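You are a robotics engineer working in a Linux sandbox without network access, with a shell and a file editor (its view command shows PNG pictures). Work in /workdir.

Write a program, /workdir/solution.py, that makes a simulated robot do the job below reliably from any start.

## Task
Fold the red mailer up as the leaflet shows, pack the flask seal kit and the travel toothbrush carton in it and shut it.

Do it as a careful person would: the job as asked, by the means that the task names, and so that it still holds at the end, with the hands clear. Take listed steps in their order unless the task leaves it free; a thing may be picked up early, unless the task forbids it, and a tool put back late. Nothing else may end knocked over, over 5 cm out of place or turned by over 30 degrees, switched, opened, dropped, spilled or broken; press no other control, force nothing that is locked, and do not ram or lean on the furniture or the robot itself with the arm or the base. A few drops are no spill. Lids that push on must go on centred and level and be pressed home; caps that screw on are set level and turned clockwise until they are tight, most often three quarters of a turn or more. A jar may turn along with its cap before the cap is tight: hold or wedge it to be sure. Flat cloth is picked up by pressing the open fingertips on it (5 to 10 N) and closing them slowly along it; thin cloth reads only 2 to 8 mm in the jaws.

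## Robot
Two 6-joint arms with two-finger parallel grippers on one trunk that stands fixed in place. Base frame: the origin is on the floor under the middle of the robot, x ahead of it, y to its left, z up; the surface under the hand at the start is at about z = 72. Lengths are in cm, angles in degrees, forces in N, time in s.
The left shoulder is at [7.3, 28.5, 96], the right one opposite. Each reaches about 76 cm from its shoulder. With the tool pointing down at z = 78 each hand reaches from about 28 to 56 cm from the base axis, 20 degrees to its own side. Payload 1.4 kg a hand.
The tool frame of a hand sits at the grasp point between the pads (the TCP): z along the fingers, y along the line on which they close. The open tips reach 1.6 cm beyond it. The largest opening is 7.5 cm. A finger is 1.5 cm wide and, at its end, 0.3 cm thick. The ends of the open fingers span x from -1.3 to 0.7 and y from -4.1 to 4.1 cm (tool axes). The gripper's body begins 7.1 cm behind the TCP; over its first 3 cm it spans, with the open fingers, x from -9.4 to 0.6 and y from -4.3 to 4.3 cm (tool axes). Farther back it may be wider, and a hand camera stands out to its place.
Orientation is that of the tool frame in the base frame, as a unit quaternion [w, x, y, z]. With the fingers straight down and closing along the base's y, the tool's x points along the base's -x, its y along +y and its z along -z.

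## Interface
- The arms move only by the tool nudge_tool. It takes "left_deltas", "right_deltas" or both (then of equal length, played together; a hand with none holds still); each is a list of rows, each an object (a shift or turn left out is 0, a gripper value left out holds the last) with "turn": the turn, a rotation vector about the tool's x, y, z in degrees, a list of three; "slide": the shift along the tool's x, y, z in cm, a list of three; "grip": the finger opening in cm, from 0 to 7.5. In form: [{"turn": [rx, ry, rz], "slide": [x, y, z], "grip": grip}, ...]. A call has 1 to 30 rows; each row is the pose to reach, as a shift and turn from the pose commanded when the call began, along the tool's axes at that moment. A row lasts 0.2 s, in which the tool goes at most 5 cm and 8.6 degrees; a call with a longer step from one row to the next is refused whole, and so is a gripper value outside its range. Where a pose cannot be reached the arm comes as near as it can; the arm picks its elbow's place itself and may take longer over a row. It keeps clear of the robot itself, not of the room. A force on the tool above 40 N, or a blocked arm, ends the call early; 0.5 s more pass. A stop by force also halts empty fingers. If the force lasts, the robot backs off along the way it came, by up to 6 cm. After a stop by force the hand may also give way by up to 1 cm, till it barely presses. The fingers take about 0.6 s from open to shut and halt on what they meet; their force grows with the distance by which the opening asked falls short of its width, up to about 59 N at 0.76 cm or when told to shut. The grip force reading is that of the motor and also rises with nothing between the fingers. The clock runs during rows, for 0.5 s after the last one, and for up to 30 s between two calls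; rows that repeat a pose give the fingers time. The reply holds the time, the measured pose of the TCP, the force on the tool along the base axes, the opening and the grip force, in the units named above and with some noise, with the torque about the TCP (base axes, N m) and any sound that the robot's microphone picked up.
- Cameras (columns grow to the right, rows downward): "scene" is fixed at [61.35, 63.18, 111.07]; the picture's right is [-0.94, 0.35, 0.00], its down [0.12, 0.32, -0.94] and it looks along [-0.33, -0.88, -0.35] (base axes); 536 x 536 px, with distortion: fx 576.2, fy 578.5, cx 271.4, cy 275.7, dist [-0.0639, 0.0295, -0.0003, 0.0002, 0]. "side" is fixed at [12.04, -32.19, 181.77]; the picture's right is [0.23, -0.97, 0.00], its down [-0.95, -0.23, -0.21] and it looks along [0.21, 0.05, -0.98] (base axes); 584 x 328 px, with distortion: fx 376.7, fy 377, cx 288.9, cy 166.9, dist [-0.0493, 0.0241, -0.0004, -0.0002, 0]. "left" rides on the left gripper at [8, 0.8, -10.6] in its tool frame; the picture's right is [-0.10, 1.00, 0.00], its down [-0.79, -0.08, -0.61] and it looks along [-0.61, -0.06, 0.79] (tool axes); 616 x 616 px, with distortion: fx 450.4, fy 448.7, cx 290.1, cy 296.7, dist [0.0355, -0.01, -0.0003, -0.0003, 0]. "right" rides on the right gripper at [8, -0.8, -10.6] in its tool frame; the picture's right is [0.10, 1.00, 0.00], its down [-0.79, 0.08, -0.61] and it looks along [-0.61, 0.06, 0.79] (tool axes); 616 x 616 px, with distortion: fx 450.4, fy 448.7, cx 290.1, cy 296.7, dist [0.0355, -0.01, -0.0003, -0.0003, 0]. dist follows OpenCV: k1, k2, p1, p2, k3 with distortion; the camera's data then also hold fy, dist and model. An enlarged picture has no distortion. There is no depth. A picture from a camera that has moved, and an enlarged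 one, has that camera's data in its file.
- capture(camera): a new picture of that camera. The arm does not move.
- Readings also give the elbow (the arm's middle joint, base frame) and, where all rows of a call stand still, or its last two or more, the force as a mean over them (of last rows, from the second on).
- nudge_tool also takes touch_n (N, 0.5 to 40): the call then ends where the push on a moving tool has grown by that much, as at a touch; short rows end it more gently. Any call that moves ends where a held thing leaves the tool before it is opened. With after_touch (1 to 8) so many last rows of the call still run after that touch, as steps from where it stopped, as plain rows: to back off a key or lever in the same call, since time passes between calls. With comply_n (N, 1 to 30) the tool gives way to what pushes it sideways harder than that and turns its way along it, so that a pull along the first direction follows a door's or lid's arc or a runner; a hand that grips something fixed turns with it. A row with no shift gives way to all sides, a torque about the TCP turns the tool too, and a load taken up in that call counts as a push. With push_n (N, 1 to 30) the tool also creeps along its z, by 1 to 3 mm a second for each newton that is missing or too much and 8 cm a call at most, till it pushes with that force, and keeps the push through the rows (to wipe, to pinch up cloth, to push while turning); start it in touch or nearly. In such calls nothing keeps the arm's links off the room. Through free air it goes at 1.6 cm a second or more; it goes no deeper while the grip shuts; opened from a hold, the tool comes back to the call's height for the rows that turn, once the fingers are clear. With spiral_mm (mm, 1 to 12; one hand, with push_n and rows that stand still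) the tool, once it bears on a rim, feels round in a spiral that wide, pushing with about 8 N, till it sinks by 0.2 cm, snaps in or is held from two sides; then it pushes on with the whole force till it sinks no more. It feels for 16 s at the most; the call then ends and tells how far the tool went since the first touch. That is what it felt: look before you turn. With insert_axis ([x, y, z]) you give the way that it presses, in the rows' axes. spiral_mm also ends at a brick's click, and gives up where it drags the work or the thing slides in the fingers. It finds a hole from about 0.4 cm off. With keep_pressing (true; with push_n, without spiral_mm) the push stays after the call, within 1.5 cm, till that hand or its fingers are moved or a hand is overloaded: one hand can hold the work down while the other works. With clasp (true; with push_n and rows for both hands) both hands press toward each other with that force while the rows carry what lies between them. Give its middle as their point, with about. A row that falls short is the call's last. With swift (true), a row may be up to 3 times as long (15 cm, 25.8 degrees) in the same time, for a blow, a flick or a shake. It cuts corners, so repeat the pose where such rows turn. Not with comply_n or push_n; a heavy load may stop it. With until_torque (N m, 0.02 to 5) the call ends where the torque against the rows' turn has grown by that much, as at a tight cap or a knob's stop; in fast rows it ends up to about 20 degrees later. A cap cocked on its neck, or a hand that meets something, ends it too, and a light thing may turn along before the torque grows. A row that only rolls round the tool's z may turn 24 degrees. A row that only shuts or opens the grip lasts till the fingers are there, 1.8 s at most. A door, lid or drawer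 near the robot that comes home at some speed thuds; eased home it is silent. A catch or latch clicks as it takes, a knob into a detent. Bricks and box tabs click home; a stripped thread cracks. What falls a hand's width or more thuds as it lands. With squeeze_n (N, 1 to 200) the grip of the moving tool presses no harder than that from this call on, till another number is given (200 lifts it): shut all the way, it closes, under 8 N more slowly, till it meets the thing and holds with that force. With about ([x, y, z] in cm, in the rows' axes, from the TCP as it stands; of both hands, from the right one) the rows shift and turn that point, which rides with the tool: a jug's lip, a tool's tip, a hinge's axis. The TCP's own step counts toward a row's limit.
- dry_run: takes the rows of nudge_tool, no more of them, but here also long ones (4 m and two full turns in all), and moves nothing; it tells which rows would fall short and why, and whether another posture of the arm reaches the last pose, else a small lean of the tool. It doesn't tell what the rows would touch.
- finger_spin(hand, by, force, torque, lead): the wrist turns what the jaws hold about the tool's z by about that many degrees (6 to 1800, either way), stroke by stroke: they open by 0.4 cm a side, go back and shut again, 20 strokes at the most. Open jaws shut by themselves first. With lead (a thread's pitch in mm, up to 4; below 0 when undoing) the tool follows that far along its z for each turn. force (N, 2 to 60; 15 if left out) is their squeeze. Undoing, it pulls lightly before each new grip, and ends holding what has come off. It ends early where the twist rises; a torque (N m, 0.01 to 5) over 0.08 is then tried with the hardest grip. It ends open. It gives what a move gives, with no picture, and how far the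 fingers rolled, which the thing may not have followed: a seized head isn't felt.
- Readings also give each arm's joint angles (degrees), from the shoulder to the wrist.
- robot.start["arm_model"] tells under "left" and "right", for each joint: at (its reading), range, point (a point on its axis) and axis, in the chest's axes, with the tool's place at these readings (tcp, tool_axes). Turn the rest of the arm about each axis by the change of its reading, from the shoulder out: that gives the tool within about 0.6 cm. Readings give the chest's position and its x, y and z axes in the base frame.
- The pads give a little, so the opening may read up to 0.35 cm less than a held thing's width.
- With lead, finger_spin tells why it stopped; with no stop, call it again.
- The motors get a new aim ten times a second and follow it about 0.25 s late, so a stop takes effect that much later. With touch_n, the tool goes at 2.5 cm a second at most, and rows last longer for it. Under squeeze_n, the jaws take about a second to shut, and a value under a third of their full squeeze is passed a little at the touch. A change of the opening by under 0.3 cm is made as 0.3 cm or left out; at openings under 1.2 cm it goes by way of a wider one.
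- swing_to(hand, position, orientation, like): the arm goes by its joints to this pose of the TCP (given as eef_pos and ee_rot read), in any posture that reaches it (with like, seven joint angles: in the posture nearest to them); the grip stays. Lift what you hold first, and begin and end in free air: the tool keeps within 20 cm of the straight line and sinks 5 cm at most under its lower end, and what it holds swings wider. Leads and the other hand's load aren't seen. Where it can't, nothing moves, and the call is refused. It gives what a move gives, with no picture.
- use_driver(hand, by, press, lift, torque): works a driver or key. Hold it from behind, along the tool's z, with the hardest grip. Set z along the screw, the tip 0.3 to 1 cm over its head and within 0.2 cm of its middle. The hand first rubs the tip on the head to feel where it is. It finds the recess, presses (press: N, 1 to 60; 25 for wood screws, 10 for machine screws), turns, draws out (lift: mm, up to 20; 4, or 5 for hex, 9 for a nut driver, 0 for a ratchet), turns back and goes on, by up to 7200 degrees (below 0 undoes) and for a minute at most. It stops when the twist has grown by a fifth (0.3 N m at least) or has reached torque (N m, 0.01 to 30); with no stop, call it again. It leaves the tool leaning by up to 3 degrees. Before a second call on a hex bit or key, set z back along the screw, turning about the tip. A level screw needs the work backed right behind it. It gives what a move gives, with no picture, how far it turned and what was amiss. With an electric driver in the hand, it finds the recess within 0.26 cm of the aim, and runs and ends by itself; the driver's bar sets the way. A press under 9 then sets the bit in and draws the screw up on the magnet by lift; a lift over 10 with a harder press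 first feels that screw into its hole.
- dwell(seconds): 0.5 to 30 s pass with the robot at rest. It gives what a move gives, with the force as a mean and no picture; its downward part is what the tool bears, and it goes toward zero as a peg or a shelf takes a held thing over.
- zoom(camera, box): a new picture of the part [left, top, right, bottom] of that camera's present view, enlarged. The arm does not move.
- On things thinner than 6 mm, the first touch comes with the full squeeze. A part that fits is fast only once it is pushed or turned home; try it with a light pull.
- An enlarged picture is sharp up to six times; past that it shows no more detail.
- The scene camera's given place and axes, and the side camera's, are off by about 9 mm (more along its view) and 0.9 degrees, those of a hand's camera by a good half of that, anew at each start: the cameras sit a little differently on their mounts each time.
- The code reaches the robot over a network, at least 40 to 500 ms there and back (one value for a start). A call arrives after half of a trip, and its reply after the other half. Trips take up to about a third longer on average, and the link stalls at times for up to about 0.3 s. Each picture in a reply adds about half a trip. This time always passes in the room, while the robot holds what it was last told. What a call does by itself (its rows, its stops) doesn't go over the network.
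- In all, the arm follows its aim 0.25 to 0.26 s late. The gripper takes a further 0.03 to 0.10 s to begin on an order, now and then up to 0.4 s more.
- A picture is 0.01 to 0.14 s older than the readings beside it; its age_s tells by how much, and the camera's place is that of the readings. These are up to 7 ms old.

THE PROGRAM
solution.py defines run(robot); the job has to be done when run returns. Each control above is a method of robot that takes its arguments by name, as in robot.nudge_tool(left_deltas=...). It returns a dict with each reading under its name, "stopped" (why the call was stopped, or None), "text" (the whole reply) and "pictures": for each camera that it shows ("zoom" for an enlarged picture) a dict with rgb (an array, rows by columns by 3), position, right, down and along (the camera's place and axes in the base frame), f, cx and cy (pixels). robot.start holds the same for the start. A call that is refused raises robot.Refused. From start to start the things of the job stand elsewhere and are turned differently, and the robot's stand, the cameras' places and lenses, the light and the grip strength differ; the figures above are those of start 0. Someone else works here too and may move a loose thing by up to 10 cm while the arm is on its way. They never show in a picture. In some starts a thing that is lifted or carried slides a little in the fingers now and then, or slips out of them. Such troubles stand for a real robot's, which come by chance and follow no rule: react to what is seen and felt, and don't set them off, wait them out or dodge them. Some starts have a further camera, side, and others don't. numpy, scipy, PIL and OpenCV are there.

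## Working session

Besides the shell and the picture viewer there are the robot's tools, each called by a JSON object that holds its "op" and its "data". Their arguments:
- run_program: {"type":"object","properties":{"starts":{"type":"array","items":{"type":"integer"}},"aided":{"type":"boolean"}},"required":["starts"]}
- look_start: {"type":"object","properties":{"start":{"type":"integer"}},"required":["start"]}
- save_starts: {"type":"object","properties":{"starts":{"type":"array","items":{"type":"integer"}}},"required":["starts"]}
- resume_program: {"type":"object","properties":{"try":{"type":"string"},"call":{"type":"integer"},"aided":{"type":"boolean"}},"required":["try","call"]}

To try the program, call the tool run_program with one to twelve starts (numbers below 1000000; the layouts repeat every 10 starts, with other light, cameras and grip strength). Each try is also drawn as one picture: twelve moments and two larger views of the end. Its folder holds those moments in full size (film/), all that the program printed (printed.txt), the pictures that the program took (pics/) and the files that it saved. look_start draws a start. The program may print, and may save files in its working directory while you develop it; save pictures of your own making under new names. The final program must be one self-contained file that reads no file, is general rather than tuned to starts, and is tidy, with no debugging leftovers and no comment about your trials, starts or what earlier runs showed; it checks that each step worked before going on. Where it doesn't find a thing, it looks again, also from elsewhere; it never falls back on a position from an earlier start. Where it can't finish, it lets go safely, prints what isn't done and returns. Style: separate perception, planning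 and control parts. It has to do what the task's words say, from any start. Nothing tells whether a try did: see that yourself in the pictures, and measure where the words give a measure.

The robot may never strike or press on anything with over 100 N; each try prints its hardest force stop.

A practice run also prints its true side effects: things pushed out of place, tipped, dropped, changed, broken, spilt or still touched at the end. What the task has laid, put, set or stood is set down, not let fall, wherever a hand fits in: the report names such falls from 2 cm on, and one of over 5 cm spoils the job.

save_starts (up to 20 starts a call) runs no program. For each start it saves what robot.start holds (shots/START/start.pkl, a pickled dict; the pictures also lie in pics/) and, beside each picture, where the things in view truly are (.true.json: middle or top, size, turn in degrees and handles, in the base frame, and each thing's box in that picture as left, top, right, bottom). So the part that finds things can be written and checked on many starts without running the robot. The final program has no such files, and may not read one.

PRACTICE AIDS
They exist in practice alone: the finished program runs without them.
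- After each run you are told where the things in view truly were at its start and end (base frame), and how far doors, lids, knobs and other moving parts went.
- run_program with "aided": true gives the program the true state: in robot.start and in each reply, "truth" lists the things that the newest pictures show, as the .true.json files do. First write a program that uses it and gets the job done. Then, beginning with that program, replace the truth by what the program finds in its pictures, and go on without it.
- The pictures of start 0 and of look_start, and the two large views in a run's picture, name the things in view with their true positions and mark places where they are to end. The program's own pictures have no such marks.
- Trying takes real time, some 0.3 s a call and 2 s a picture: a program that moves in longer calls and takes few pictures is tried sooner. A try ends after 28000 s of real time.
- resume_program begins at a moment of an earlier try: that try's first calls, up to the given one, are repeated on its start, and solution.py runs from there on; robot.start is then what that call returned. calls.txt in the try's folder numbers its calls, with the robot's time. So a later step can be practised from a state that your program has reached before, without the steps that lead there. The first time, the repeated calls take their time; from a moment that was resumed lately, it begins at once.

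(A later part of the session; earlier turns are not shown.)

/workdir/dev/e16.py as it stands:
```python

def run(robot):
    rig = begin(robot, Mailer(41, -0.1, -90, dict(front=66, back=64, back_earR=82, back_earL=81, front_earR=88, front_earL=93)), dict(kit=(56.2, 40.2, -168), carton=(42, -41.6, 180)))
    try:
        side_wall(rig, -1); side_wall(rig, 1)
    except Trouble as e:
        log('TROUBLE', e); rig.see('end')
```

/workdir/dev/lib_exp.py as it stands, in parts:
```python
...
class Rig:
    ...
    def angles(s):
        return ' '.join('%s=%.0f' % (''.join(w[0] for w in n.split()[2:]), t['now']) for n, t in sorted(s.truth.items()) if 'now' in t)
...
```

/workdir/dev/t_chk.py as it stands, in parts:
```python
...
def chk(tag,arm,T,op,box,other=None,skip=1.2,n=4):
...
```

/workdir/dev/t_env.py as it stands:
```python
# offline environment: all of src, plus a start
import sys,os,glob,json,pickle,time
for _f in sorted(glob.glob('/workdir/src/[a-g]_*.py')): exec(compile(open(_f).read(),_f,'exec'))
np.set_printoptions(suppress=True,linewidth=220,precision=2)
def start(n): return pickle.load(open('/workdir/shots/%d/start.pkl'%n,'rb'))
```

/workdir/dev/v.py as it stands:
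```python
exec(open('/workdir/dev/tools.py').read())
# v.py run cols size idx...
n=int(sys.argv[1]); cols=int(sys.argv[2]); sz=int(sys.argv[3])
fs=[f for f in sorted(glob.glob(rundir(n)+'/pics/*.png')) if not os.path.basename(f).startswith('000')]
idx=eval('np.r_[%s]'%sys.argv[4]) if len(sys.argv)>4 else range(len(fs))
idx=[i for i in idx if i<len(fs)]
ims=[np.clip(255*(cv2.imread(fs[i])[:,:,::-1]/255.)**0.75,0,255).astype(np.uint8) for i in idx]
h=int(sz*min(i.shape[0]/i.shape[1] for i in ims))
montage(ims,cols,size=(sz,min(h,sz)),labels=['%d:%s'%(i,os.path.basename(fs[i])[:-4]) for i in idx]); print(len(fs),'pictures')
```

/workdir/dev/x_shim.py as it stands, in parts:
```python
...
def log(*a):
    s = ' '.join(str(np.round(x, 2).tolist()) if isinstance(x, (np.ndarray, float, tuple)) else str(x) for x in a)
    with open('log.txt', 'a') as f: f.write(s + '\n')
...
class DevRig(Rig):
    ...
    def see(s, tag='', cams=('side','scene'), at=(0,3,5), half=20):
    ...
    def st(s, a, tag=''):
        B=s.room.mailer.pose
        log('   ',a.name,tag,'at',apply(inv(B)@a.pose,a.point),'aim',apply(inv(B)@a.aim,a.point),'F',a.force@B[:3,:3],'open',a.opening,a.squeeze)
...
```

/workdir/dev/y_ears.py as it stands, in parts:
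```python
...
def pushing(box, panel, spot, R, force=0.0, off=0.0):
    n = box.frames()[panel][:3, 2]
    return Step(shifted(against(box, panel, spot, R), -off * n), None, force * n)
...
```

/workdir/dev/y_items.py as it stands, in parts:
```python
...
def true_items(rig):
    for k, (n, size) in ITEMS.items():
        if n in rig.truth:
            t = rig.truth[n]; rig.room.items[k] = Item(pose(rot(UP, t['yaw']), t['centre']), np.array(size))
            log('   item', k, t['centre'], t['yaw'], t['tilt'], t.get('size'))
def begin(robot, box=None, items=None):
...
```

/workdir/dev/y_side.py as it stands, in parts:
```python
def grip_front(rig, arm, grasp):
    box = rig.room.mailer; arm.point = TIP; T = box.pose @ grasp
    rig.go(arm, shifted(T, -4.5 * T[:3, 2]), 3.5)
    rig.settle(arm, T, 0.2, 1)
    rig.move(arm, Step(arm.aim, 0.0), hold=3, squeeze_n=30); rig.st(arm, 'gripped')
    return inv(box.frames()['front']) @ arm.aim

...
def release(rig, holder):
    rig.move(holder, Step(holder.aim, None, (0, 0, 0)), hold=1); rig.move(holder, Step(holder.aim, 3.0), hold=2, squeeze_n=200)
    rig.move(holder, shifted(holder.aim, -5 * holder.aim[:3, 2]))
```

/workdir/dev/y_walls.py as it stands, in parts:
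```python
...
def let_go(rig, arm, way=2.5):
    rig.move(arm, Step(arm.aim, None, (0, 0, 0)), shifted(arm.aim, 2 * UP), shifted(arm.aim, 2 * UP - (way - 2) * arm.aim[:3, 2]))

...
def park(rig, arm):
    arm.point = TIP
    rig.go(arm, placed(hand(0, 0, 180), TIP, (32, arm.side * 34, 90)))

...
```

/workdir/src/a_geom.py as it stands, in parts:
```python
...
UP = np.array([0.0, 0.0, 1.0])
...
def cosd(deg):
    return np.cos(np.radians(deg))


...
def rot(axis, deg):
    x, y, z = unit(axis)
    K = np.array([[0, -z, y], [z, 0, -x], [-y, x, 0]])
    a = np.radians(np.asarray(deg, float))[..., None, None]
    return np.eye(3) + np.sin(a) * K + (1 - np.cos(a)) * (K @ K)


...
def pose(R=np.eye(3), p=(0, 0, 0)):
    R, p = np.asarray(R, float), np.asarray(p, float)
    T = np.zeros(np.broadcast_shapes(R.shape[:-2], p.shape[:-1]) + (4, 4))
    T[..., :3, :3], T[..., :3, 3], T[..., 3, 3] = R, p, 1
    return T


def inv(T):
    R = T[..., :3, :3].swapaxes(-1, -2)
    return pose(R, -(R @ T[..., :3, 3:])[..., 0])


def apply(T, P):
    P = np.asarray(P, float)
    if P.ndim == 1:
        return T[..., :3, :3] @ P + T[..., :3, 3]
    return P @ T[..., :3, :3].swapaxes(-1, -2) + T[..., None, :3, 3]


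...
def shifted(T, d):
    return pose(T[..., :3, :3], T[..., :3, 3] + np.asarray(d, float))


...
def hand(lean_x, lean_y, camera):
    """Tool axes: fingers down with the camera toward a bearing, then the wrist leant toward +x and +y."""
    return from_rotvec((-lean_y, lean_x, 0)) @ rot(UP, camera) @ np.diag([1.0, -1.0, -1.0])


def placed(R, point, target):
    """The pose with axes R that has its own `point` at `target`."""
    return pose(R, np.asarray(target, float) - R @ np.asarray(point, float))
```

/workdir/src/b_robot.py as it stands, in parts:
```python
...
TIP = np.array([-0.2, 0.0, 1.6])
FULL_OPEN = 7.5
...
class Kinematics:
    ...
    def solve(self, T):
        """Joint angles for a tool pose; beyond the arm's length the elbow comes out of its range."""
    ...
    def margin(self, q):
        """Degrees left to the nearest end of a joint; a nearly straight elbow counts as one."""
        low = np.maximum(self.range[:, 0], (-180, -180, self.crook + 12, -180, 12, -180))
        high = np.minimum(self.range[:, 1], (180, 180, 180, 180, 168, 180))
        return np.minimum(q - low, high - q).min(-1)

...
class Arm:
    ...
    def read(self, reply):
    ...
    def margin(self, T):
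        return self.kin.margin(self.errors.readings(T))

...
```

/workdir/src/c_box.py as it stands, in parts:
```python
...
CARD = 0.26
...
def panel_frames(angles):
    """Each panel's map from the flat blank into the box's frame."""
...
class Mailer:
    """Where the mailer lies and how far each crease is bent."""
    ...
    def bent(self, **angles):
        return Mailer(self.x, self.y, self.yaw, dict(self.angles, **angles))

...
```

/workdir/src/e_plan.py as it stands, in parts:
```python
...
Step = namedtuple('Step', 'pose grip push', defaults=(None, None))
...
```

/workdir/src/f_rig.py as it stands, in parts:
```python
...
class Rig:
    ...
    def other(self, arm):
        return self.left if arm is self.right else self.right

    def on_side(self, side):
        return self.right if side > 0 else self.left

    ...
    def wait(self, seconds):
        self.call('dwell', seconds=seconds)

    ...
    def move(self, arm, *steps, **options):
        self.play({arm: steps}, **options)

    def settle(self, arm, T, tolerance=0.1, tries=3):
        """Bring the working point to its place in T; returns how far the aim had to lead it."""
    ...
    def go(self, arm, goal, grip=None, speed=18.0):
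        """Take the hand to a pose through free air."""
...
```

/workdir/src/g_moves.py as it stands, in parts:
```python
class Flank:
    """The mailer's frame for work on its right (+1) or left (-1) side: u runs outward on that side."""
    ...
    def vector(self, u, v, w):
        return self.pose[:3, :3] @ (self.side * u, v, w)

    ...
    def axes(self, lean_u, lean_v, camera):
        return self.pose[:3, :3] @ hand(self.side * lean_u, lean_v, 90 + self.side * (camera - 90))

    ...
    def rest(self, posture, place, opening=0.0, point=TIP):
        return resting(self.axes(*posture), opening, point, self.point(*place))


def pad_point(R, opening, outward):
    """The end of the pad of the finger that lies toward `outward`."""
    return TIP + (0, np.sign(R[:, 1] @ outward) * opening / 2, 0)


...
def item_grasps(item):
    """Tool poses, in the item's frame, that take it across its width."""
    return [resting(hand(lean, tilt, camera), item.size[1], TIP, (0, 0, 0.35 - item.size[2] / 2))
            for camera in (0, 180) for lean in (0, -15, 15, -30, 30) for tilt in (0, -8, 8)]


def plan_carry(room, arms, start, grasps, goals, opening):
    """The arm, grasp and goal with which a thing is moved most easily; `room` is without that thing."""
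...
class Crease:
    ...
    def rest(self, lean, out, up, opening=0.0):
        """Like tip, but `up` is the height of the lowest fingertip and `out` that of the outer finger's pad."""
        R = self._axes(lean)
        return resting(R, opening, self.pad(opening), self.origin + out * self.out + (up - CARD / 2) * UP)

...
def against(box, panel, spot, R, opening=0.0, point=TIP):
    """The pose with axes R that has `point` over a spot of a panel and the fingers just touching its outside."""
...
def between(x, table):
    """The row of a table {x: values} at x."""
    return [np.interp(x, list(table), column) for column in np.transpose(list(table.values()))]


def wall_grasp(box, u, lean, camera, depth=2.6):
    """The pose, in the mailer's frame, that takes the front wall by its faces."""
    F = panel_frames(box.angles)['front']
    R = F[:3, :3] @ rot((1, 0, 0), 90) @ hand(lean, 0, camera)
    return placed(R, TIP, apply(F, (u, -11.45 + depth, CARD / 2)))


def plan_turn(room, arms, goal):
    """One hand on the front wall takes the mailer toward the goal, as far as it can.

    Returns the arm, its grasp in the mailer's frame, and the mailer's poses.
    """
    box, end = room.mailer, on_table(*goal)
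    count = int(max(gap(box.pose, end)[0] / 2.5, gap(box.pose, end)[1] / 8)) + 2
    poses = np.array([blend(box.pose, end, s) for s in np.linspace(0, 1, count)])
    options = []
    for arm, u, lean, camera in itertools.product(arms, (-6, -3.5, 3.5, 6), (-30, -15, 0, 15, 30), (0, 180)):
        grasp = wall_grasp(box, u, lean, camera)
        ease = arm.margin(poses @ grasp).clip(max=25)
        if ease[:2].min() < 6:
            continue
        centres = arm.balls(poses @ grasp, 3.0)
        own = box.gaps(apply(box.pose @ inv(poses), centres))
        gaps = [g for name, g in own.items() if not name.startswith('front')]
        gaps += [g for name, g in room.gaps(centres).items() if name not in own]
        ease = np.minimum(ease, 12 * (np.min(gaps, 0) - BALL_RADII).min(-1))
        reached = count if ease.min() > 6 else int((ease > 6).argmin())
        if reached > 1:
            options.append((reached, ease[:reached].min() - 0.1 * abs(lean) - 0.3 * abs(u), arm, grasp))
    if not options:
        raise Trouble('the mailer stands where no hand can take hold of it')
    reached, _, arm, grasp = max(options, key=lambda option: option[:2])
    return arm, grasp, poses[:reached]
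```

```bash
cd /workdir; python3 - <<'EOF'
s=open('src/g_moves.py').read()
old=s[s.index("def wall_grasp"):s.index("def plan_turn")]
new='''def face_grasp(box, panel, spot, lean, camera):
    """The pose, in the mailer's frame, that takes a panel by its faces from beyond its far edge."""
    F = panel_frames(box.angles)[panel]
    R = F[:3, :3] @ rot((1, 0, 0), -90 * np.sign(spot[1])) @ hand(lean, 0, camera)
    return placed(R, TIP, apply(F, (*spot, CARD / 2)))


def wall_grasp(box, u, lean, camera):
    return face_grasp(box, 'front', (u, -8.85), lean, camera)


def astride(box, R, opening, u):
    """The pose with axes R that has one fingertip on the lid and the other on the tuck flap."""
    frames = box.frames()
    front = pad_point(R, opening, -box.pose[:3, 1])
    faces = [(frames['flap'], front), (frames['lid'], front * (1, -1, 1))]
    normals = [F[:3, 2] for F, _ in faces] + [box.pose[:3, 0]]
    offsets = [F[:3, 2] @ (F[:3, 3] - R @ tip) - 0.05 for F, tip in faces]
    return pose(R, np.linalg.solve(normals, offsets + [u + box.pose[:3, 0] @ (box.pose[:3, 3] - R @ TIP)]))


'''
s=s.replace(old,new); open('src/g_moves.py','w').write(s)
EOF
cat > dev/y_lid.py <<'EOF'

def pack(rig, name, w, yaws, vs):
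    item = rig.room.items.pop(name); opening = min(FULL_OPEN, item.size[1] + 2.5); box = rig.room.mailer
    goals = [box.pose @ pose(rot(UP, a), (0, v, w + 0.9)) for v in vs for a in yaws]
    ease, arm, grasp, goal = plan_carry(rig.room, rig.arms, item.pose, item_grasps(item), goals, item.size[1] + 1.2)
    log('carry', name, arm.name, ease, goal[:3, 3], grasp[:3, 2])
    park(rig, rig.other(arm))
    rig.room.items[name] = item; arm.point = TIP
    T = item.pose @ grasp
    rig.go(arm, shifted(T, 4 * UP), opening)
    lead = rig.settle(arm, shifted(T, 2.2 * UP), 0.2, 2)
    rig.move(arm, shifted(T, lead), hold=1, speed=6)
    rig.move(arm, Step(arm.aim, 0.0), hold=5, squeeze_n=12); rig.st(arm)
    del rig.room.items[name]
    held = inv(item.pose) @ arm.pose
    rig.move(arm, shifted(arm.aim, 9 * UP))
    G = goal @ held
    rig.go(arm, shifted(G, (9 - w) * UP), speed=12)
    lead = rig.settle(arm, shifted(G, (7.3 - w) * UP), 0.2, 2); rig.see('over', ('side', arm.name))
    rig.move(arm, shifted(G, lead - 0.1 * UP), hold=1, speed=5); rig.st(arm)
    rig.move(arm, Step(arm.aim, item.size[1] + 1.0), hold=2, squeeze_n=200)
    rig.move(arm, shifted(arm.aim, (8 - w) * UP)); rig.see('packed'); true_items(rig); rig.room.items.pop(name, None)

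def hold_front(rig, holder):
    side = holder.side; box = rig.room.mailer
    grip_front(rig, holder, wall_grasp(box, -4.6 * side, -35 * side, 90 + 90 * side))
    rig.move(holder, Step(holder.aim, None, -12 * UP), hold=1); rig.see('held', ('side',))

WING_POSTURES = {0: (60, 0, -125), 30: (60, 3, -118), 60: (60, -10, -120), 90: (60, -20, -120), 120: (60, -30, -120), 150: (52, -48, -132)}
def wing(rig, side, top=148, wait=8):
    arm = rig.on_side(side); box = rig.room.mailer; f = Flank(box, side); name = 'wing' + f.letter; arm.point = TIP
    def at(a, force=0.0, off=0.0):
        return pushing(box.bent(**{name: a, 'lid': 5 * cosd(a) * (force > 0)}), name, (side * 12.5, 16.8), f.axes(*between(a, WING_POSTURES)), force, off)
    T = at(0, 0, 1.2).pose
    rig.go(arm, shifted(T, f.vector(3.5, 0, 1)), 0.0)
    rig.settle(arm, T, 0.2, 1); rig.st(arm); rig.see('behind', ('side',))
    for b0, b1 in ((0, 45), (45, 95), (95, top)):
        rig.move(arm, *[at(a, 3.4) for a in np.linspace(b0, b1, 5)], speed=6, hold=2); rig.st(arm); rig.see('%d' % b1, ('side',))
    rig.wait(wait)
    rig.move(arm, *[at(a) for a in np.linspace(top, 65, 6)[1:]], speed=8)
    rig.move(arm, shifted(arm.aim, f.vector(3, 0, 1))); rig.see(name, ('side',))

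def bend_flap(rig, arm, top=78):
    box = rig.room.mailer; arm.point = TIP
    T = box.pose @ face_grasp(box, 'flap', (-2.5, 23.6), -30, 180)
    rig.go(arm, shifted(T, -5 * T[:3, 2]), 4.0)
    rig.settle(arm, T, 0.2, 1)
    rig.move(arm, Step(arm.aim, 0.0), hold=4, squeeze_n=40); rig.st(arm, 'gripped'); box = rig.see('gripped', ('side',))
    held = inv(box.frames()['flap']) @ arm.aim
    def at(a): return box.bent(flap=a, lid=-4 * (a > 0)).frames()['flap'] @ held
    rig.move(arm, *map(at, np.linspace(0, top, 7)[1:]), speed=6, hold=3); rig.st(arm); rig.see('bent', ('side',))
    rig.wait(5)
    rig.move(arm, *map(at, np.linspace(top, 45, 4)[1:]), speed=6, hold=1)
    rig.move(arm, Step(arm.aim, 4.0), hold=2, squeeze_n=200)
    rig.move(arm, shifted(arm.aim, -5 * arm.aim[:3, 2])); rig.see('flap bent')

def shut(rig):
    arm, holder = rig.left, rig.right; box = rig.room.mailer; f = Flank(box, -1); arm.point = holder.point = TIP
    T = Flank(box, 1).rest((35, -10, -90), (9.6, 0.5, 6.55))
    rig.go(holder, shifted(T, 2.5 * UP), 0.0)
    lead = rig.settle(holder, shifted(T, 0.5 * UP), 0.1, 2)
    rig.move(holder, Step(shifted(T, lead), None, -20 * UP), hold=1); rig.st(holder); box = rig.see('held', ('side',)); f = Flank(box, -1)
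    R = f.axes(15, 0, 0)
    def fold(a, off=0.0, force=0.0):
        b = box.bent(flap=a, lid=0)
        return Step(shifted(against(b, 'flap', (-2, 25.5), R, 5.6, pad_point(R, 5.6, f.vector(0, -1, 0))), off * UP), None, force * b.frames()['flap'][:3, 2])
    a0 = box.angles['flap']
    rig.go(arm, fold(a0 - 5, 3).pose, 5.6)
    rig.settle(arm, fold(a0 - 5, 0.8).pose, 0.15, 1)
    for b0, b1 in ((a0, 85), (85, 118)):
        rig.move(arm, *[fold(a, 0, 4) for a in np.linspace(b0, b1, 4)], speed=5, hold=2); rig.st(arm); rig.see('%d' % b1, ('side',))
    def carry(a):
        b = box.bent(flap=118, lid=a); F = b.frames()
        return Step(astride(b, f.axes(15, -0.4 * a, 0), 4.5, -2), 4.5, 3.5 * F['flap'][:3, 2] + 2.5 * F['lid'][:3, 2])
    for b0, b1 in ((0, 25), (25, 48), (48, 62)):
        rig.move(arm, *map(carry, np.linspace(b0, b1, 4)), speed=5, hold=2); rig.st(arm); rig.see('lid %d' % b1, ('side', 'scene'))
    def press(a, force=4):
        b = box.bent(lid=a); R = f.axes(15, np.interp(a, (62, 90), (-25, -8)), 0)
        return Step(against(b, 'lid', (-2, 17.8), R, 7.4, pad_point(R, 7.4, f.vector(0, 1, 0))), 7.4, force * b.frames()['lid'][:3, 2])
    rig.move(arm, press(62), speed=3, hold=2); rig.st(arm); rig.see('opened', ('side', 'scene'))
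    for b0, b1 in ((62, 78), (78, 90)):
        rig.move(arm, *map(press, np.linspace(b0, b1, 4)), speed=4, hold=2); rig.st(arm); rig.see('lid %d' % b1, ('side', 'scene'))
    for F in (10, 18, 26):
        rig.move(arm, press(90, F), hold=2); rig.st(arm); rig.see('F%d' % F, ('side',))
    rig.move(arm, press(90, 0), shifted(press(90).pose, 8 * UP)); rig.see('off')
    let_go(rig, holder, 5); rig.wait(20); rig.see('end')
EOF
cat > dev/e20.py <<'EOF'

UPRIGHT = dict(front=89, back=89, front_earL=89, front_earR=89, back_earL=89, back_earR=89, outerL=90, outerR=90, topL=93, topR=93, innerL=86, innerR=86)
def run(robot):
    rig = begin(robot, Mailer(40.6, 0.1, -92, UPRIGHT), dict(kit=(56.2, 40.2, -168), carton=(42, -41.6, 180)))
    try:
        pack(rig, 'kit', CARD, (90, -90), (0, -0.6))
        pack(rig, 'carton', CARD + 1.8, (0, 180), (0, -0.6))
        rig.room.items = {}
        for side in (1, -1):
            holder = rig.on_side(-side); park(rig, rig.on_side(side)); hold_front(rig, holder)
            wing(rig, side)
            if side < 0: bend_flap(rig, rig.left)
            release(rig, holder)
        shut(rig)
    except Trouble as e:
        log('TROUBLE', e); rig.see('end')
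EOF
dev/mk2.sh dev/y_items.py dev/y_drag.py dev/y_walls.py dev/y_ears.py dev/y_side.py dev/y_lid.py dev/e20.py && python3 dev/mock2.py 4 100000 | grep '!!\|TROU\|ok\|mock\|carry'
```

```text
carry kit left 7.2 [40.6, 0.1, 73.16] [-0.5, 0.0, -0.87]
carry carton right -3.75 [40.6, 0.1, 74.96] [-0.5, 0.13, -0.86]
   !! arms gap 1.15
TROUBLE a pose is out of the left arm's reach
ok 111 calls 200 s robot 3 s cpu
```

```bash
cd /workdir; cat > /tmp/t1.py <<'EOF'
exec(open('/workdir/dev/t_chk.py').read())
ER=dict(front=89,back=89,front_earL=89,front_earR=89,back_earL=89,back_earR=89,outerL=90,outerR=90,topL=92,topR=92,innerL=88,innerR=88,wingL=84,wingR=84)
box=Mailer(41,0,-90,ER)
H=box.pose@wall_grasp(box,4.6,35,0)
for lean in (-20,-35,-50):
  for cam in (0,180):
    G=inv(panel_frames(box.angles)['flap'])@face_grasp(box,'flap',(-3.5,23.6),lean,cam)
    T=box.frames()['flap']@G
    if L.margin(T)<-20: continue
    chk('%d %d pre'%(lean,cam),L,shifted(T,-5*T[:3,2]),4,box,(R,H,.3),n=2)
    for a in (0,40,78):
        b=box.bent(flap=a,lid=-4*(a>0)); chk('%d %d %d'%(lean,cam,a),L,b.frames()['flap']@G,.6,b,(R,H,.3),n=3)
EOF
python3 /tmp/t1.py
```

```text
-20 0 pre  m   7 q[ 20  36  66  72  71 111] | flap:2.7(f1) wingL:6.6(f1) | tip flap:2.1 wingL:6.4 | arms 9.3
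-20 0 0    m   5 q[ 22  37  74  62  71 113] | flap:0.2(f1) lid:2.8(f1) wingL:3.9(f3) | tip flap:0.1 lid:2.1 | arms 7.5
-20 0 40   m   5 q[ 28  14 120   6  87 113] | flap:0.2(f2) lid:2.7(f1) wingL:4.1(f3) | tip flap:0.1 lid:2.0 | arms 5.7
-20 0 78   m  18 q[ 34  27 149 -69 103 100] | flap:0.2(f4) wingL:1.3(f5) lid:2.7(f1) | tip flap:0.1 lid:2.0 | arms 2.2
-20 180 pre m   4 q[ 29  47  40  84  72 -60] | flap:2.8(f1) wingL:7.1(f1) | tip flap:2.1 wingL:6.4 | arms 7.4
-20 180 0  m  17 q[ 31  46  53  71  72 -58] | flap:0.2(f3) lid:3.1(f1) wingL:4.9(f1) | tip flap:0.1 lid:2.1 | arms 3.5
-20 180 40 m  60 q[ 40  18 110  13  95 -58] | flap:0.2(f2) lid:3.0(f1) zone1:4.3(arm) | tip flap:0.1 lid:2.0 | arms 2.3
-20 180 78 m  28 q[ 49  28 141 -60 117 -76] | flap:0.2(f1) lid:3.0(f1) wingL:4.2(f5) | tip flap:0.1 lid:2.0 | arms 0.3
-35 0 pre  m  12 q[ 13  32  81  59  56 106] | flap:2.4(f1) wingL:5.6(f1) | tip flap:1.9 wingL:5.4 | arms 10.6
-35 0 0    m   7 q[ 17  35  86  49  56 111] | flap:0.2(f1) lid:2.3(f1) wingL:2.8(f4) | tip flap:0.1 lid:2.0 | arms 9.0
-35 0 40   m  10 q[ 21  17 124  -5  69 108] | flap:0.2(f4) lid:2.3(f1) wingL:2.9(f5) | tip flap:0.1 lid:1.9 | arms 8.2
-35 0 78   m  14 q[ 25  31 147 -74  79  97] | flap:0.2(f4) wingL:0.7(f5) lid:2.3(f1) | tip flap:0.1 lid:1.9 | arms 5.6
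-35 180 pre m  22 q[ 22  35  65  66  58 -63] | flap:2.4(f1) wingL:6.0(f1) | tip flap:1.9 wingL:5.4 | arms 10.4
-35 180 0  m  32 q[ 26  37  71  56  58 -60] | flap:0.2(f1) lid:2.8(f1) wingL:4.5(f1) | tip flap:0.1 lid:1.9 | arms 6.1
-35 180 40 m  55 q[ 33  14 119   1  77 -63] | flap:0.2(f4) lid:2.7(f1) zone1:4.1(arm) | tip flap:0.1 lid:1.9 | arms 5.0
-35 180 78 m  18 q[ 41  27 147 -70  95 -79] | flap:0.2(f4) lid:2.7(f1) wingL:2.9(f7) | tip flap:0.1 lid:1.9 | arms 2.7
-50 0 pre  m  15 q[  8  33  91  47  41 103] | flap:2.2(f1) wingL:4.3(f1) | tip flap:1.8 wingL:4.3 | arms 11.7
-50 0 0    m   7 q[ 14  36  95  35  42 111] | flap:0.2(f1) lid:1.5(f5) wingL:1.6(f4) | tip flap:0.1 lid:1.8 | arms 9.1
-50 0 40   m  11 q[ 16  25 124 -16  50 107] | flap:0.2(f4) wingL:1.5(f5) lid:1.5(f5) | tip flap:0.1 lid:1.8 | arms 8.3
-50 0 78   m  14 q[ 18  37 140 -74  57  96] | wingL:0.1(f5) flap:0.2(f1) lid:1.5(f5) | tip flap:0.1 lid:1.8 | arms 7.6
-50 180 pre m  30 q[ 16  30  81  52  42 -66] | flap:2.2(f1) wingL:4.9(f1) | tip flap:1.8 wingL:4.3 | arms 11.8
-50 180 0  m  32 q[ 20  33  85  41  44 -60] | flap:0.2(f1) lid:2.5(f1) wingL:4.0(f3) | tip flap:0.1 lid:1.8 | arms 8.6
-50 180 40 m  46 q[ 26  14 125 -11  58 -65] | flap:0.2(f2) lid:2.4(f1) wingL:4.3(f3) | tip flap:0.1 lid:1.7 | arms 7.7
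-50 180 78 m  11 q[ 32  29 149 -77  71 -81] | flap:0.2(f4) wingL:1.7(f7) lid:2.4(f1) | tip flap:0.1 lid:1.7 | arms 4.9
```

```bash
cd /workdir; cat > /tmp/t1.py <<'EOF'
exec(open('/workdir/dev/t_chk.py').read())
ER=dict(front=89,back=89,front_earL=89,front_earR=89,back_earL=89,back_earR=89,outerL=90,outerR=90,topL=92,topR=92,innerL=88,innerR=88,wingL=84,wingR=84)
box=Mailer(41,0,-90,ER); f=Flank(box,-1)
H=Flank(box, 1).rest((35, -10, -90), (9.6, 0.5, 6.55))
chk('holder',R,H,0,box)
for lu in (15,30):
  for cam in (0,-15):
    print(lu,cam)
    for a,off,lv in ((40,3,-15),(60,0,-12),(118,0,0)):
        Rr=f.axes(lu,lv,cam); b=box.bent(flap=a)
        chk('fold %d'%a,L,shifted(against(b,'flap',(-2,25.5),Rr,5.6,pad_point(Rr,5.6,f.vector(0,-1,0))),off*UP),5.6,b,(R,H,0),n=2)
    if cam==0:
      for a in (0,30,62):
        b=box.bent(flap=118,lid=a,wingL=90,wingR=90); T=astride(b,f.axes(lu,-0.4*a,0),4.5,-2); chk('carry %d'%a,L,T,4.5,b,(R,H,0),n=2); print('      ',apply(inv(b.frames()['flap'])@T,TIP+(0,2.25,0)),apply(inv(b.frames()['flap'])@T,TIP-(0,2.25,0)))
      for a,lv in ((62,-25),(90,-8)):
        b=box.bent(flap=100 if a<80 else 90,lid=a,wingL=90,wingR=90); Rr=f.axes(lu,lv,0); chk('press %d'%a,L,against(b,'lid',(-2,17.8),Rr,7.4,pad_point(Rr,7.4,f.vector(0,1,0))),7.4,b,(R,H,0),n=2)
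EOF
python3 /tmp/t1.py
```

```text
holder     m  47 q[ 15  34 112  13  59  21] | wingR:0.8(f1) topR:1.0(f1) outerR:1.0(f1) innerR:1.4(f1) | tip topR:0.0 outerR:0.1 
15 0
fold 40    m  26 q[ 37  36  60  62  87 -52] | flap:2.7(f1) lid:7.7(f1) | tip flap:2.0 lid:6.7 | arms 12.3
fold 60    m  32 q[ 37  36  69  56  85 -52] | flap:0.6(f1) lid:4.9(f1) | tip flap:0.0 lid:4.0 | arms 10.9
fold 118   m  23 q[ 35  48  58  65  78 -54] | flap:0.9(f1) lid:1.6(f2) | tip flap:0.0 lid:1.6 | arms 8.6
carry 0    m  26 q[ 35  45  63  62  78 -54] | lid:0.0(f2) flap:0.1(f2) | tip flap:-0.0 lid:-0.0 | arms 8.3
       [-2.   22.09  1.99] [-2.   26.1  -0.05]
carry 30   m  53 q[ 41  31  94  35  87 -48] | lid:0.4(f1) flap:0.8(f1) | tip lid:-0.0 flap:0.0 | arms 7.6
       [-2.06 22.7   3.14] [-1.94 25.87 -0.05]
carry 62   m  61 q[ 47  28 114  10  98 -45] | flap:0.6(f1) lid:0.6(f1) | tip lid:-0.0 flap:0.0 | arms 6.8
       [-2.12 23.16  4.  ] [-1.88 25.09 -0.05]
press 62   m  58 q[ 50  26 117   9  99 -43] | lid:0.6(f1) flap:2.1(f3) | tip lid:0.0 front:1.5 | arms 6.8
press 90   m  63 q[ 45  32 106  25  85 -45] | lid:1.0(f1) front:3.2(f1) | tip lid:0.0 front:3.0 | arms 6.5
15 -15
fold 40    m  25 q[ 35  37  58  63  87 -39] | flap:2.8(f1) lid:7.8(f1) | tip flap:2.0 lid:6.8 | arms 12.4
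fold 60    m  31 q[ 36  37  68  57  85 -39] | flap:0.6(f1) lid:4.4(f1) | tip flap:0.0 lid:3.6 | arms 11.5
fold 118   m  22 q[ 33  49  56  66  77 -41] | flap:0.9(f1) lid:1.4(f1) | tip flap:-0.0 lid:1.3 | arms 8.5
30 0
fold 40    m  42 q[ 32  26  78  46  73 -54] | flap:2.6(f1) lid:7.5(f1) | tip flap:2.0 lid:6.6 | arms 14.4
fold 60    m  48 q[ 32  27  85  40  72 -54] | flap:0.5(f1) lid:4.7(f1) | tip flap:-0.0 lid:4.0 | arms 13.3
fold 118   m  39 q[ 30  39  76  49  64 -57] | flap:0.8(f1) lid:1.6(f1) | tip flap:0.0 lid:1.5 | arms 11.4
carry 0    m  42 q[ 30  37  80  46  64 -56] | lid:0.0(f2) flap:0.1(f2) | tip flap:-0.2 lid:-0.0 | arms 11.0
       [-2.   22.09  1.99] [-2.   26.1  -0.05]
carry 30   m  61 q[ 36  25 108  19  73 -50] | lid:0.3(f1) flap:0.6(f1) | tip flap:-0.1 lid:-0.1 | arms 10.4
       [-2.12 22.71  3.16] [-1.88 25.85 -0.05]
carry 62   m  48 q[ 42  23 127  -8  84 -47] | lid:0.4(f1) flap:0.5(f1) | tip lid:-0.1 flap:0.0 | arms 9.6
       [-2.25 23.16  4.01] [-1.75 25.03 -0.05]
press 62   m  45 q[ 44  21 130 -10  86 -44] | lid:0.6(f1) flap:2.1(f3) | tip lid:0.0 front:1.4 | arms 9.5
press 90   m  56 q[ 39  26 119   8  72 -47] | lid:0.9(f1) front:3.1(f1) | tip lid:0.0 front:2.9 | arms 9.0
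30 -15
fold 40    m  41 q[ 30  28  77  47  72 -40] | flap:2.6(f1) wingL:7.4(f1) | tip flap:2.0 lid:6.7 | arms 14.4
fold 60    m  47 q[ 30  29  84  41  71 -40] | flap:0.6(f1) lid:4.0(f1) | tip flap:0.0 lid:3.3 | arms 13.3
fold 118   m  38 q[ 28  41  74  50  64 -43] | flap:0.9(f1) lid:1.3(f1) | tip flap:-0.0 lid:1.3 | arms 11.3
```

```bash
cd /workdir; sed -i "s/(-2.5, 23.6), -30, 180/(-3.5, 23.6), -45, 180/; s/top=78/top=76/; s/f.axes(15,/f.axes(20,/g" dev/y_lid.py; sed -i "s/log('TROUBLE', e); rig.see('end')/log('TROUBLE', e, where()); rig.see('end')/" dev/e20.py dev/e16.py
cat >> dev/x_shim.py <<'EOF'
def where():
    import traceback, sys
    return [(f.name, f.lineno) for f in traceback.extract_tb(sys.exc_info()[2])]
EOF
dev/mk2.sh dev/y_items.py dev/y_drag.py dev/y_walls.py dev/y_ears.py dev/y_side.py dev/y_lid.py dev/e20.py && python3 dev/mock2.py 4 100000 | grep '!!\|TROU\|ok\|mock\|carry'
```

```text
carry kit left 7.2 [40.6, 0.1, 73.16] [-0.5, 0.0, -0.87]
carry carton right -3.75 [40.6, 0.1, 74.96] [-0.5, 0.13, -0.86]
TROUBLE a pose is out of the left arm's reach [('run', 1273), ('shut', 1241), ('go', 605)]
ok 110 calls 198 s robot 3 s cpu
```

{"op": "resume_program", "data": {"try": "056_start4", "call": 306, "aided": true}}

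```text
start 4: the program ran to its end; ended at 788 s after 107 calls; force stops 0; side effects: spares mailer right roll is still touched; picture: runs/057_start4/film.png
truly, at the start (base frame, cm): red mailer middle [45.6, 6.1, 72.1], turned -102.0 degrees; flask seal kit middle [56.2, 40.2, 72.9], turned -168.0 degrees; red mailer inside top [46.0, 6.0, 72.3], turned -102.0 degrees; travel toothbrush carton middle [52.6, -21.5, 72.9], turned -156.0 degrees; red mailer right inner wall middle [41.3, -13.3, 72.1], turned to -0.0 degrees (shut 90.0, open 0.0); red mailer right wall top middle [42.0, -10.0, 72.1], turned to -0.0 degrees (shut 90.0, open 0.0); red mailer left inner wall middle [49.9, 25.5, 72.1], turned to -0.0 degrees (shut 90.0, open 0.0)
truly, at the end (base frame, cm): red mailer middle [40.9, 0.0, 72.1], turned -92.0 degrees; flask seal kit middle [40.9, 0.1, 73.2], turned 178.0 degrees; red mailer inside top [41.3, 0.0, 72.3], turned -92.0 degrees; travel toothbrush carton middle [40.9, 0.0, 75.0], turned -91.0 degrees; red mailer right wall top middle [40.6, -9.5, 78.4], turned to 94.2 degrees (shut 90.0, open 0.0); red mailer right outer wall middle [40.5, -9.8, 75.3], turned to 90.1 degrees (shut 90.0, open 0.0); red mailer right inner wall middle [40.6, -9.1, 75.3], turned to 85.1 degrees (shut 90.0, open 0.0); red mailer right lid wing middle [43.6, -8.8, 83.5], turned to 90.0 degrees (shut 90.0, open 0.0); red mailer right front ear middle [37.6, -9.4, 75.2], turned to 89.6 degrees (shut 90.0, open 0.0); red mailer tuck flap middle [44.6, -0.1, 90.6], turned to 40.9 degrees (shut 90.0, open 0.0); red mailer left lid wing middle [44.2, 8.7, 83.5], turned to 86.6 degrees (shut 90.0, open 0.0); red mailer lid middle [46.2,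 -0.2, 83.4], turned to -0.9 degrees (shut 90.0, open 0.0); red mailer back wall middle [46.1, -0.2, 75.3], turned to 89.3 degrees (shut 90.0, open 0.0); red mailer front wall middle [35.7, 0.2, 75.3], turned to 89.4 degrees (shut 90.0, open 0.0); red mailer left wall top middle [41.2, 9.5, 78.4], turned to 93.2 degrees (shut 90.0, open 0.0); red mailer left inner wall middle [41.2, 9.1, 75.3], turned to 86.1 degrees (shut 90.0, open 0.0)
truly, parts that move: red mailer right inner wall turns from 90 (shut) to 0 (open) degrees: -0 at the start, -0 to 111.4 on the way, 85.1 at the end; red mailer right wall top turns from 90 (shut) to 0 (open) degrees: -0 at the start, -0 to 95.2 on the way, 94.2 at the end; red mailer left inner wall turns from 90 (shut) to 0 (open) degrees: -0 at the start, -0 to 110.7 on the way, 86.1 at the end; red mailer right front ear turns from 90 (shut) to 0 (open) degrees: 88.4 at the start, 88.3 to 89.8 on the way, 89.6 at the end; red mailer left front ear turns from 90 (shut) to 0 (open) degrees: 92.6 at the start, 89.4 to 92.6 on the way, 89.4 at the end; red mailer left wall top turns from 90 (shut) to 0 (open) degrees: -0 at the start, -0 to 94.5 on the way, 93.2 at the end; red mailer left outer wall turns from 90 (shut) to 0 (open) degrees: 0 at the start, 0 to 90.3 on the way, 89.6 at the end; red mailer front wall turns from 90 (shut) to 0 (open) degrees: 66.4 at the start, 65.9 to 90.6 on the way, 89.4 at the end
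```

```bash
cd /workdir; dev/lg | sed 's/be[LR]=[0-9]* //g; s/fe[LR]=[0-9]* //g; s/inner[LR]=[0-9]*//g; s/outer[LR]=[0-9]*//g; s/top[LR]=[0-9]*//g; s/  */ /g' | cut -c1-150 | tail -n +3
```

```text
carry kit left 7.2 [40.6, 0.1, 73.16] [-0.5, 0.0, -0.87]
 left at [-40.71, 14.13, 0.46] aim [-40.62, 14.19, 0.63] F [-0.07, -0.54, 1.22] open 5.08 12.4
#15 over box 40.6 0.1 -92 back=89 front=89 lid=-1 
 left at [-0.03, -0.1, 0.68] aim [0.05, 0.1, 0.78] F [-3.61, -2.53, 2.6] open 5.08 12.2
#20 packed box 40.6 0.1 -92 back=89 front=89 lid=-1 
 item kit [40.7, 0.2, 73.2] 178.0 0 [7.5, 5.2, 1.8]
 item carton [42.0, -41.6, 72.9] -180.0 0 [12.5, 3.2, 1.8]
carry carton right 12.36 [40.6, 0.1, 74.96] [0.0, 0.14, -0.99]
 right at [41.59, 2.82, 0.54] aim [41.61, 2.91, 0.63] F [-0.17, -1.24, 1.02] open 3.24 9.7
#34 over box 40.6 0.1 -92 back=89 front=89 lid=-1 
 right at [-0.08, 0.07, 2.69] aim [0.03, 0.13, 2.59] F [-4.44, 3.95, 2.1] open 3.13 9.8
#39 packed box 40.6 0.1 -92 back=89 front=89 lid=-1 
 item kit [40.7, 0.2, 73.2] 178.0 0 [7.5, 5.2, 1.8]
 item carton [40.7, 0.1, 75.0] -91.0 0 [12.5, 3.2, 1.8]
 left gripped at [-4.44, -5.05, 3.68] aim [-4.6, -5.2, 3.83] F [0.27, 0.65, 0.09] open 0.26 30.2
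#46 held box 40.7 0.1 -92 back=89 front=89 lid=-1 wingL=1
 right at [12.39, 7.44, 11.7] aim [12.5, 7.5, 11.75] F [0.93, 1.93, -0.6] open 0.0 45.0
#49 behind box 40.7 0.1 -92 back=89 front=89 wingR=1
 right at [11.48, 2.38, 11.75] aim [11.84, 2.73, 11.66] F [3.03, 5.29, -1.75] open 0.0 45.2
 tilt 1 [40.7, 0.0, 72.2]
#51 45 box 40.7 0.0 -92 back=91 front=90 wingR=47
 right at [8.23, 1.02, 11.99] aim [8.63, 1.5, 11.85] F [1.42, 3.24, -2.75] open 0.0 45.4
#53 95 box 40.7 0.0 -92 front=89 wingR=102
 right at [5.46, 3.76, 12.11] aim [5.52, 3.41, 11.96] F [0.72, 0.28, 0.59] open 0.0 45.6
#55 148 box 40.7 0.1 -92 flap=-1 front=89 lid=-4 wingR=152
#59 wingR box 40.7 0.1 -92 back=89 front=89 wingR=90
 right gripped at [4.63, -5.11, 3.92] aim [4.71, -5.15, 3.94] F [-0.13, 0.5, -0.3] open 0.26 30.9
#70 held box 40.8 0.1 -92 back=89 front=90 lid=-1 wingR=90
 left at [-12.56, 7.68, 11.92] aim [-12.61, 7.61, 11.86] F [1.12, -0.66, -0.4] open 0.0 45.3
#74 behind box 40.8 0.1 -92 back=89 front=90 wingL=1 wingR=90
 left at [-11.52, 2.45, 11.73] aim [-11.84, 2.75, 11.67] F [-3.55, 6.29, -2.01] open 0.0 45.3
 tilt 1 [40.7, 0.1, 72.3]
#76 45 box 40.7 0.1 -91 front=91 wingL=45 wingR=90
 left at [-8.44, 1.6, 11.85] aim [-8.71, 1.78, 11.86] F [-2.1, 1.08, -1.34] open 0.0 45.7
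#78 95 box 40.7 0.1 -91 front=90 wingL=99 wingR=90
 left at [-5.65, 4.0, 11.99] aim [-5.56, 3.63, 11.96] F [-1.39, -0.26, 0.4] open 0.0 45.6
#80 148 box 40.8 0.0 -92 flap=-1 front=90 lid=-4 wingL=146
#84 wingL box 40.8 0.0 -92 back=89 front=90 wingL=87 wingR=90
 left gripped at [-3.66, 6.35, 18.05] aim [-3.62, 6.32, 17.93] F [-0.04, -0.21, 0.0] open 0.22 35.4
#89 gripped box 40.8 0.0 -92 back=89 flap=-1 front=89 lid=-4 wingL=87 wingR=90
 left at [-3.6, 4.35, 16.9] aim [-3.62, 4.47, 16.89] F [-0.72, -0.89, 3.45] open 0.23 35.5
#91 bent box 40.9 0.0 -92 back=88 flap=73 front=89 lid=-1 wingL=87 wingR=90
#97 flap bent box 40.9 0.0 -92 back=89 flap=41 front=89 lid=-1 wingL=87 wingR=90
 right at [9.97, 0.23, 6.32] aim [9.76, 0.81, 6.75] F [0.27, 0.81, 18.7] open 0.0 45.2
#105 held box 40.9 0.0 -92 back=89 flap=41 front=89 wingL=87 wingR=90
TROUBLE a pose is out of the left arm's reach [('run', 1273), ('shut', 1241), ('go', 605)]
#107 end box 40.9 0.0 -92 back=89 flap=41 front=89 wingL=87 wingR=90
```

```bash
cd /workdir; sed -n '403,409p' runs/057_start4/calls.txt; python3 - <<'EOF'
s=open('dev/y_lid.py').read()
s=s.replace("    R = f.axes(20, 0, 0)\n","")
s=s.replace("        b = box.bent(flap=a, lid=0)\n","        b = box.bent(flap=a, lid=0); R = f.axes(20, np.interp(a, (40, 118), (-15, 0)), 0)\n")
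open('dev/y_lid.py','w').write(s)
EOF
cat > dev/e21.py <<'EOF'

UPRIGHT = dict(front=89, back=89, front_earL=89, front_earR=89, back_earL=89, back_earR=89, outerL=90, outerR=90, topL=93, topR=93, innerL=86, innerR=86)
def run(robot):
    rig = begin(robot, Mailer(40.9, 0.0, -92, dict(UPRIGHT, flap=41, wingL=87, wingR=90))); rig.room.items = {}
    try:
        shut(rig)
    except Trouble as e:
        log('TROUBLE', e, where()); rig.see('end')
EOF
dev/mk2.sh dev/y_items.py dev/y_drag.py dev/y_walls.py dev/y_ears.py dev/y_side.py dev/y_lid.py dev/e21.py && python3 dev/mock2.py 4 100000 | grep '!!\|TROU\|ok\|mock\|carry'
```

```text
403 772.6 s zoom
404 774.4 s nudge_tool
405 775.7 s nudge_tool
406 776.9 s nudge_tool
407 783.1 s nudge_tool
408 784.1 s nudge_tool
409 785.0 s nudge_tool
ok 47 calls 78 s robot 6 s cpu
```

{"op": "resume_program", "data": {"try": "057_start4", "call": 406, "aided": true}}

```text
start 4: the program ran to its end; ended at 848 s after 46 calls; force stops 0; side effects: none; picture: runs/058_start4/film.png
truly, at the start (base frame, cm): red mailer middle [45.6, 6.1, 72.1], turned -102.0 degrees; flask seal kit middle [56.2, 40.2, 72.9], turned -168.0 degrees; red mailer inside top [46.0, 6.0, 72.3], turned -102.0 degrees; travel toothbrush carton middle [52.6, -21.5, 72.9], turned -156.0 degrees; red mailer right inner wall middle [41.3, -13.3, 72.1], turned to -0.0 degrees (shut 90.0, open 0.0); red mailer right wall top middle [42.0, -10.0, 72.1], turned to -0.0 degrees (shut 90.0, open 0.0); red mailer left inner wall middle [49.9, 25.5, 72.1], turned to -0.0 degrees (shut 90.0, open 0.0)
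truly, at the end (base frame, cm): red mailer middle [37.0, 0.3, 72.1], turned -80.0 degrees; flask seal kit middle [37.1, 0.5, 73.2], turned -171.0 degrees; red mailer inside top [37.4, 0.3, 72.3], turned -80.0 degrees; travel toothbrush carton middle [37.3, 0.4, 75.0], turned -82.0 degrees; red mailer tuck flap middle [36.5, 0.2, 87.9], turned to 77.7 degrees (shut 90.0, open 0.0); red mailer right lid wing middle [39.9, -8.1, 82.6], turned to 89.9 degrees (shut 90.0, open 0.0); red mailer lid middle [40.6, 0.9, 83.3], turned to 14.2 degrees (shut 90.0, open 0.0); red mailer right wall top middle [38.6, -9.1, 78.4], turned to 93.9 degrees (shut 90.0, open 0.0); red mailer left lid wing middle [37.0, 9.2, 82.6], turned to 86.5 degrees (shut 90.0, open 0.0); red mailer right outer wall middle [38.6, -9.4, 75.3], turned to 89.6 degrees (shut 90.0, open 0.0); red mailer right inner wall middle [38.5, -8.7, 75.3], turned to 85.4 degrees (shut 90.0, open 0.0); red mailer right back ear middle [41.3, -8.6, 75.1], turned to 89.5 degrees (shut 90.0, open 0.0); red mailer right front ear middle [35.7, -9.6, 75.2], turned to 89.4 degrees (shut 90.0, open 0.0); red mailer left wall top middle [35.4, 9.7, 78.4], turned to 93.2 degrees (shut 90.0, open 0.0); red mailer back wall middle [42.0, 1.1, 75.3], turned to 91.2 degrees (shut 90.0, open 0.0); red mailer front wall middle [31.9, -0.6, 75.3], turned to 89.5 degrees (shut 90.0, open 0.0)
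truly, parts that move: red mailer right inner wall turns from 90 (shut) to 0 (open) degrees: -0 at the start, -0 to 85.4 on the way, 85.4 at the end; red mailer right wall top turns from 90 (shut) to 0 (open) degrees: -0 at the start, -0 to 94.3 on the way, 93.9 at the end; red mailer left inner wall turns from 90 (shut) to 0 (open) degrees: -0 at the start, -0 to 86.1 on the way, 86.1 at the end; red mailer left wall top turns from 90 (shut) to 0 (open) degrees: 93.3 at the start, 93.2 to 93.3 on the way, 93.2 at the end; red mailer right lid wing turns from 90 (shut) to 0 (open) degrees: 1.4 at the start, 1.4 to 152.3 on the way, 89.9 at the end; red mailer left outer wall turns from 90 (shut) to 0 (open) degrees: 89.6 at the start, 89.6 to 89.6 on the way, 89.6 at the end; red mailer right front ear turns from 90 (shut) to 0 (open) degrees: 89.4 at the start, 89.4 to 89.9 on the way, 89.4 at the end; red mailer right outer wall turns from 90 (shut) to 0 (open) degrees: 89.6 at the start, 89.6 to 90.3 on the way, 89.6 at the end
```

```bash
cd /workdir; dev/lg | sed 's/be[LR]=[0-9]* //g; s/fe[LR]=[0-9]* //g; s/inner[LR]=[0-9]*//g; s/outer[LR]=[0-9]*//g; s/top[LR]=[0-9]*//g; s/  */ /g' | cut -c1-150 | tail -n +3; python3 dev/v.py 58 5 340 '4,6,8,10,12,14,19,21'
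```

```text
 right at [9.98, 0.03, 6.32] aim [9.6, 0.61, 6.84] F [0.53, 1.92, 19.5] open 0.0 45.1
#7 held box 40.9 0.0 -92 back=89 flap=41 front=89 wingL=87 wingR=90
 left at [-2.4, 3.21, 17.31] aim [-2.05, 3.99, 17.34] F [0.26, -0.73, 4.99] open 5.63 0.3
#13 85 box 40.9 0.0 -92 back=91 flap=71 front=89 lid=10 wingL=87 wingR=90
 left at [-2.33, 4.24, 15.06] aim [-2.0, 4.3, 14.57] F [-2.82, -6.9, 4.23] open 5.64 0.8
#15 118 box 40.9 0.0 -92 back=91 flap=117 front=89 lid=8 wingL=87 wingR=90
 left at [-2.2, 1.22, 12.69] aim [-2.0, 0.44, 12.24] F [1.29, 4.27, 3.47] open 4.47 1.4
#18 lid 25 box 40.9 0.0 -92 back=91 flap=128 lid=13 wingL=87 wingR=90
 left at [-1.96, 0.92, 11.18] aim [-2.0, -1.08, 9.86] F [1.12, 4.46, 3.01] open 4.5 2.5
#21 lid 48 box 40.9 0.0 -92 back=91 flap=134 lid=20 wingL=87 wingR=90
 left at [-1.88, 0.67, 10.24] aim [-2.0, -1.55, 8.35] F [0.8, 3.44, 3.05] open 4.49 1.9
#24 lid 62 box 40.9 0.0 -92 back=91 flap=134 front=89 lid=27 wingL=87 wingR=90
 left at [-2.13, -2.51, 8.67] aim [-1.73, -3.54, 8.18] F [0.93, 5.65, 1.9] open 7.44 1.8
#27 opened box 39.2 0.2 -83 flap=78 front=90 lid=28 wingL=86 wingR=90
 left at [-1.93, -0.19, 8.24] aim [-2.1, -2.43, 7.16] F [-3.72, -0.73, 4.8] open 7.44 2.3
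#30 lid 78 box 39.2 0.2 -83 back=91 flap=77 front=90 lid=27 wingL=86 wingR=90
 left at [-1.8, 0.17, 8.15] aim [-2.22, -2.71, 6.34] F [-3.47, -2.26, 8.19] open 7.42 1.0
#33 lid 90 box 39.2 0.2 -83 back=91 flap=81 front=90 lid=23 wingL=86 wingR=90
 left at [-1.96, 0.19, 8.09] aim [-2.22, -2.71, 6.34] F [-3.21, -2.15, 14.97] open 7.41 1.0
#35 F10 box 39.2 0.2 -83 back=91 flap=81 front=90 lid=22 wingL=86 wingR=90
 left at [-2.31, 0.16, 7.88] aim [-2.22, -2.71, 6.34] F [-1.4, -2.36, 21.28] open 7.42 1.5
#37 F18 box 39.2 0.2 -83 back=91 flap=81 front=90 lid=24 wingL=86 wingR=90
 left at [-2.92, 0.31, 7.08] aim [-2.22, -2.71, 6.34] F [-1.12, -2.04, 26.12] open 7.44 2.6
 tilt 4 [39.2, 0.2, 72.5]
#39 F26 box 39.2 0.2 -83 back=90 flap=81 front=90 lid=29 wingL=86
#42 off box 37.0 0.3 -80 back=91 flap=78 lid=14 wingL=86 wingR=90
#46 end box 37.0 0.3 -80 back=91 flap=78 front=90 lid=14 wingL=86 wingR=90
22 pictures
```

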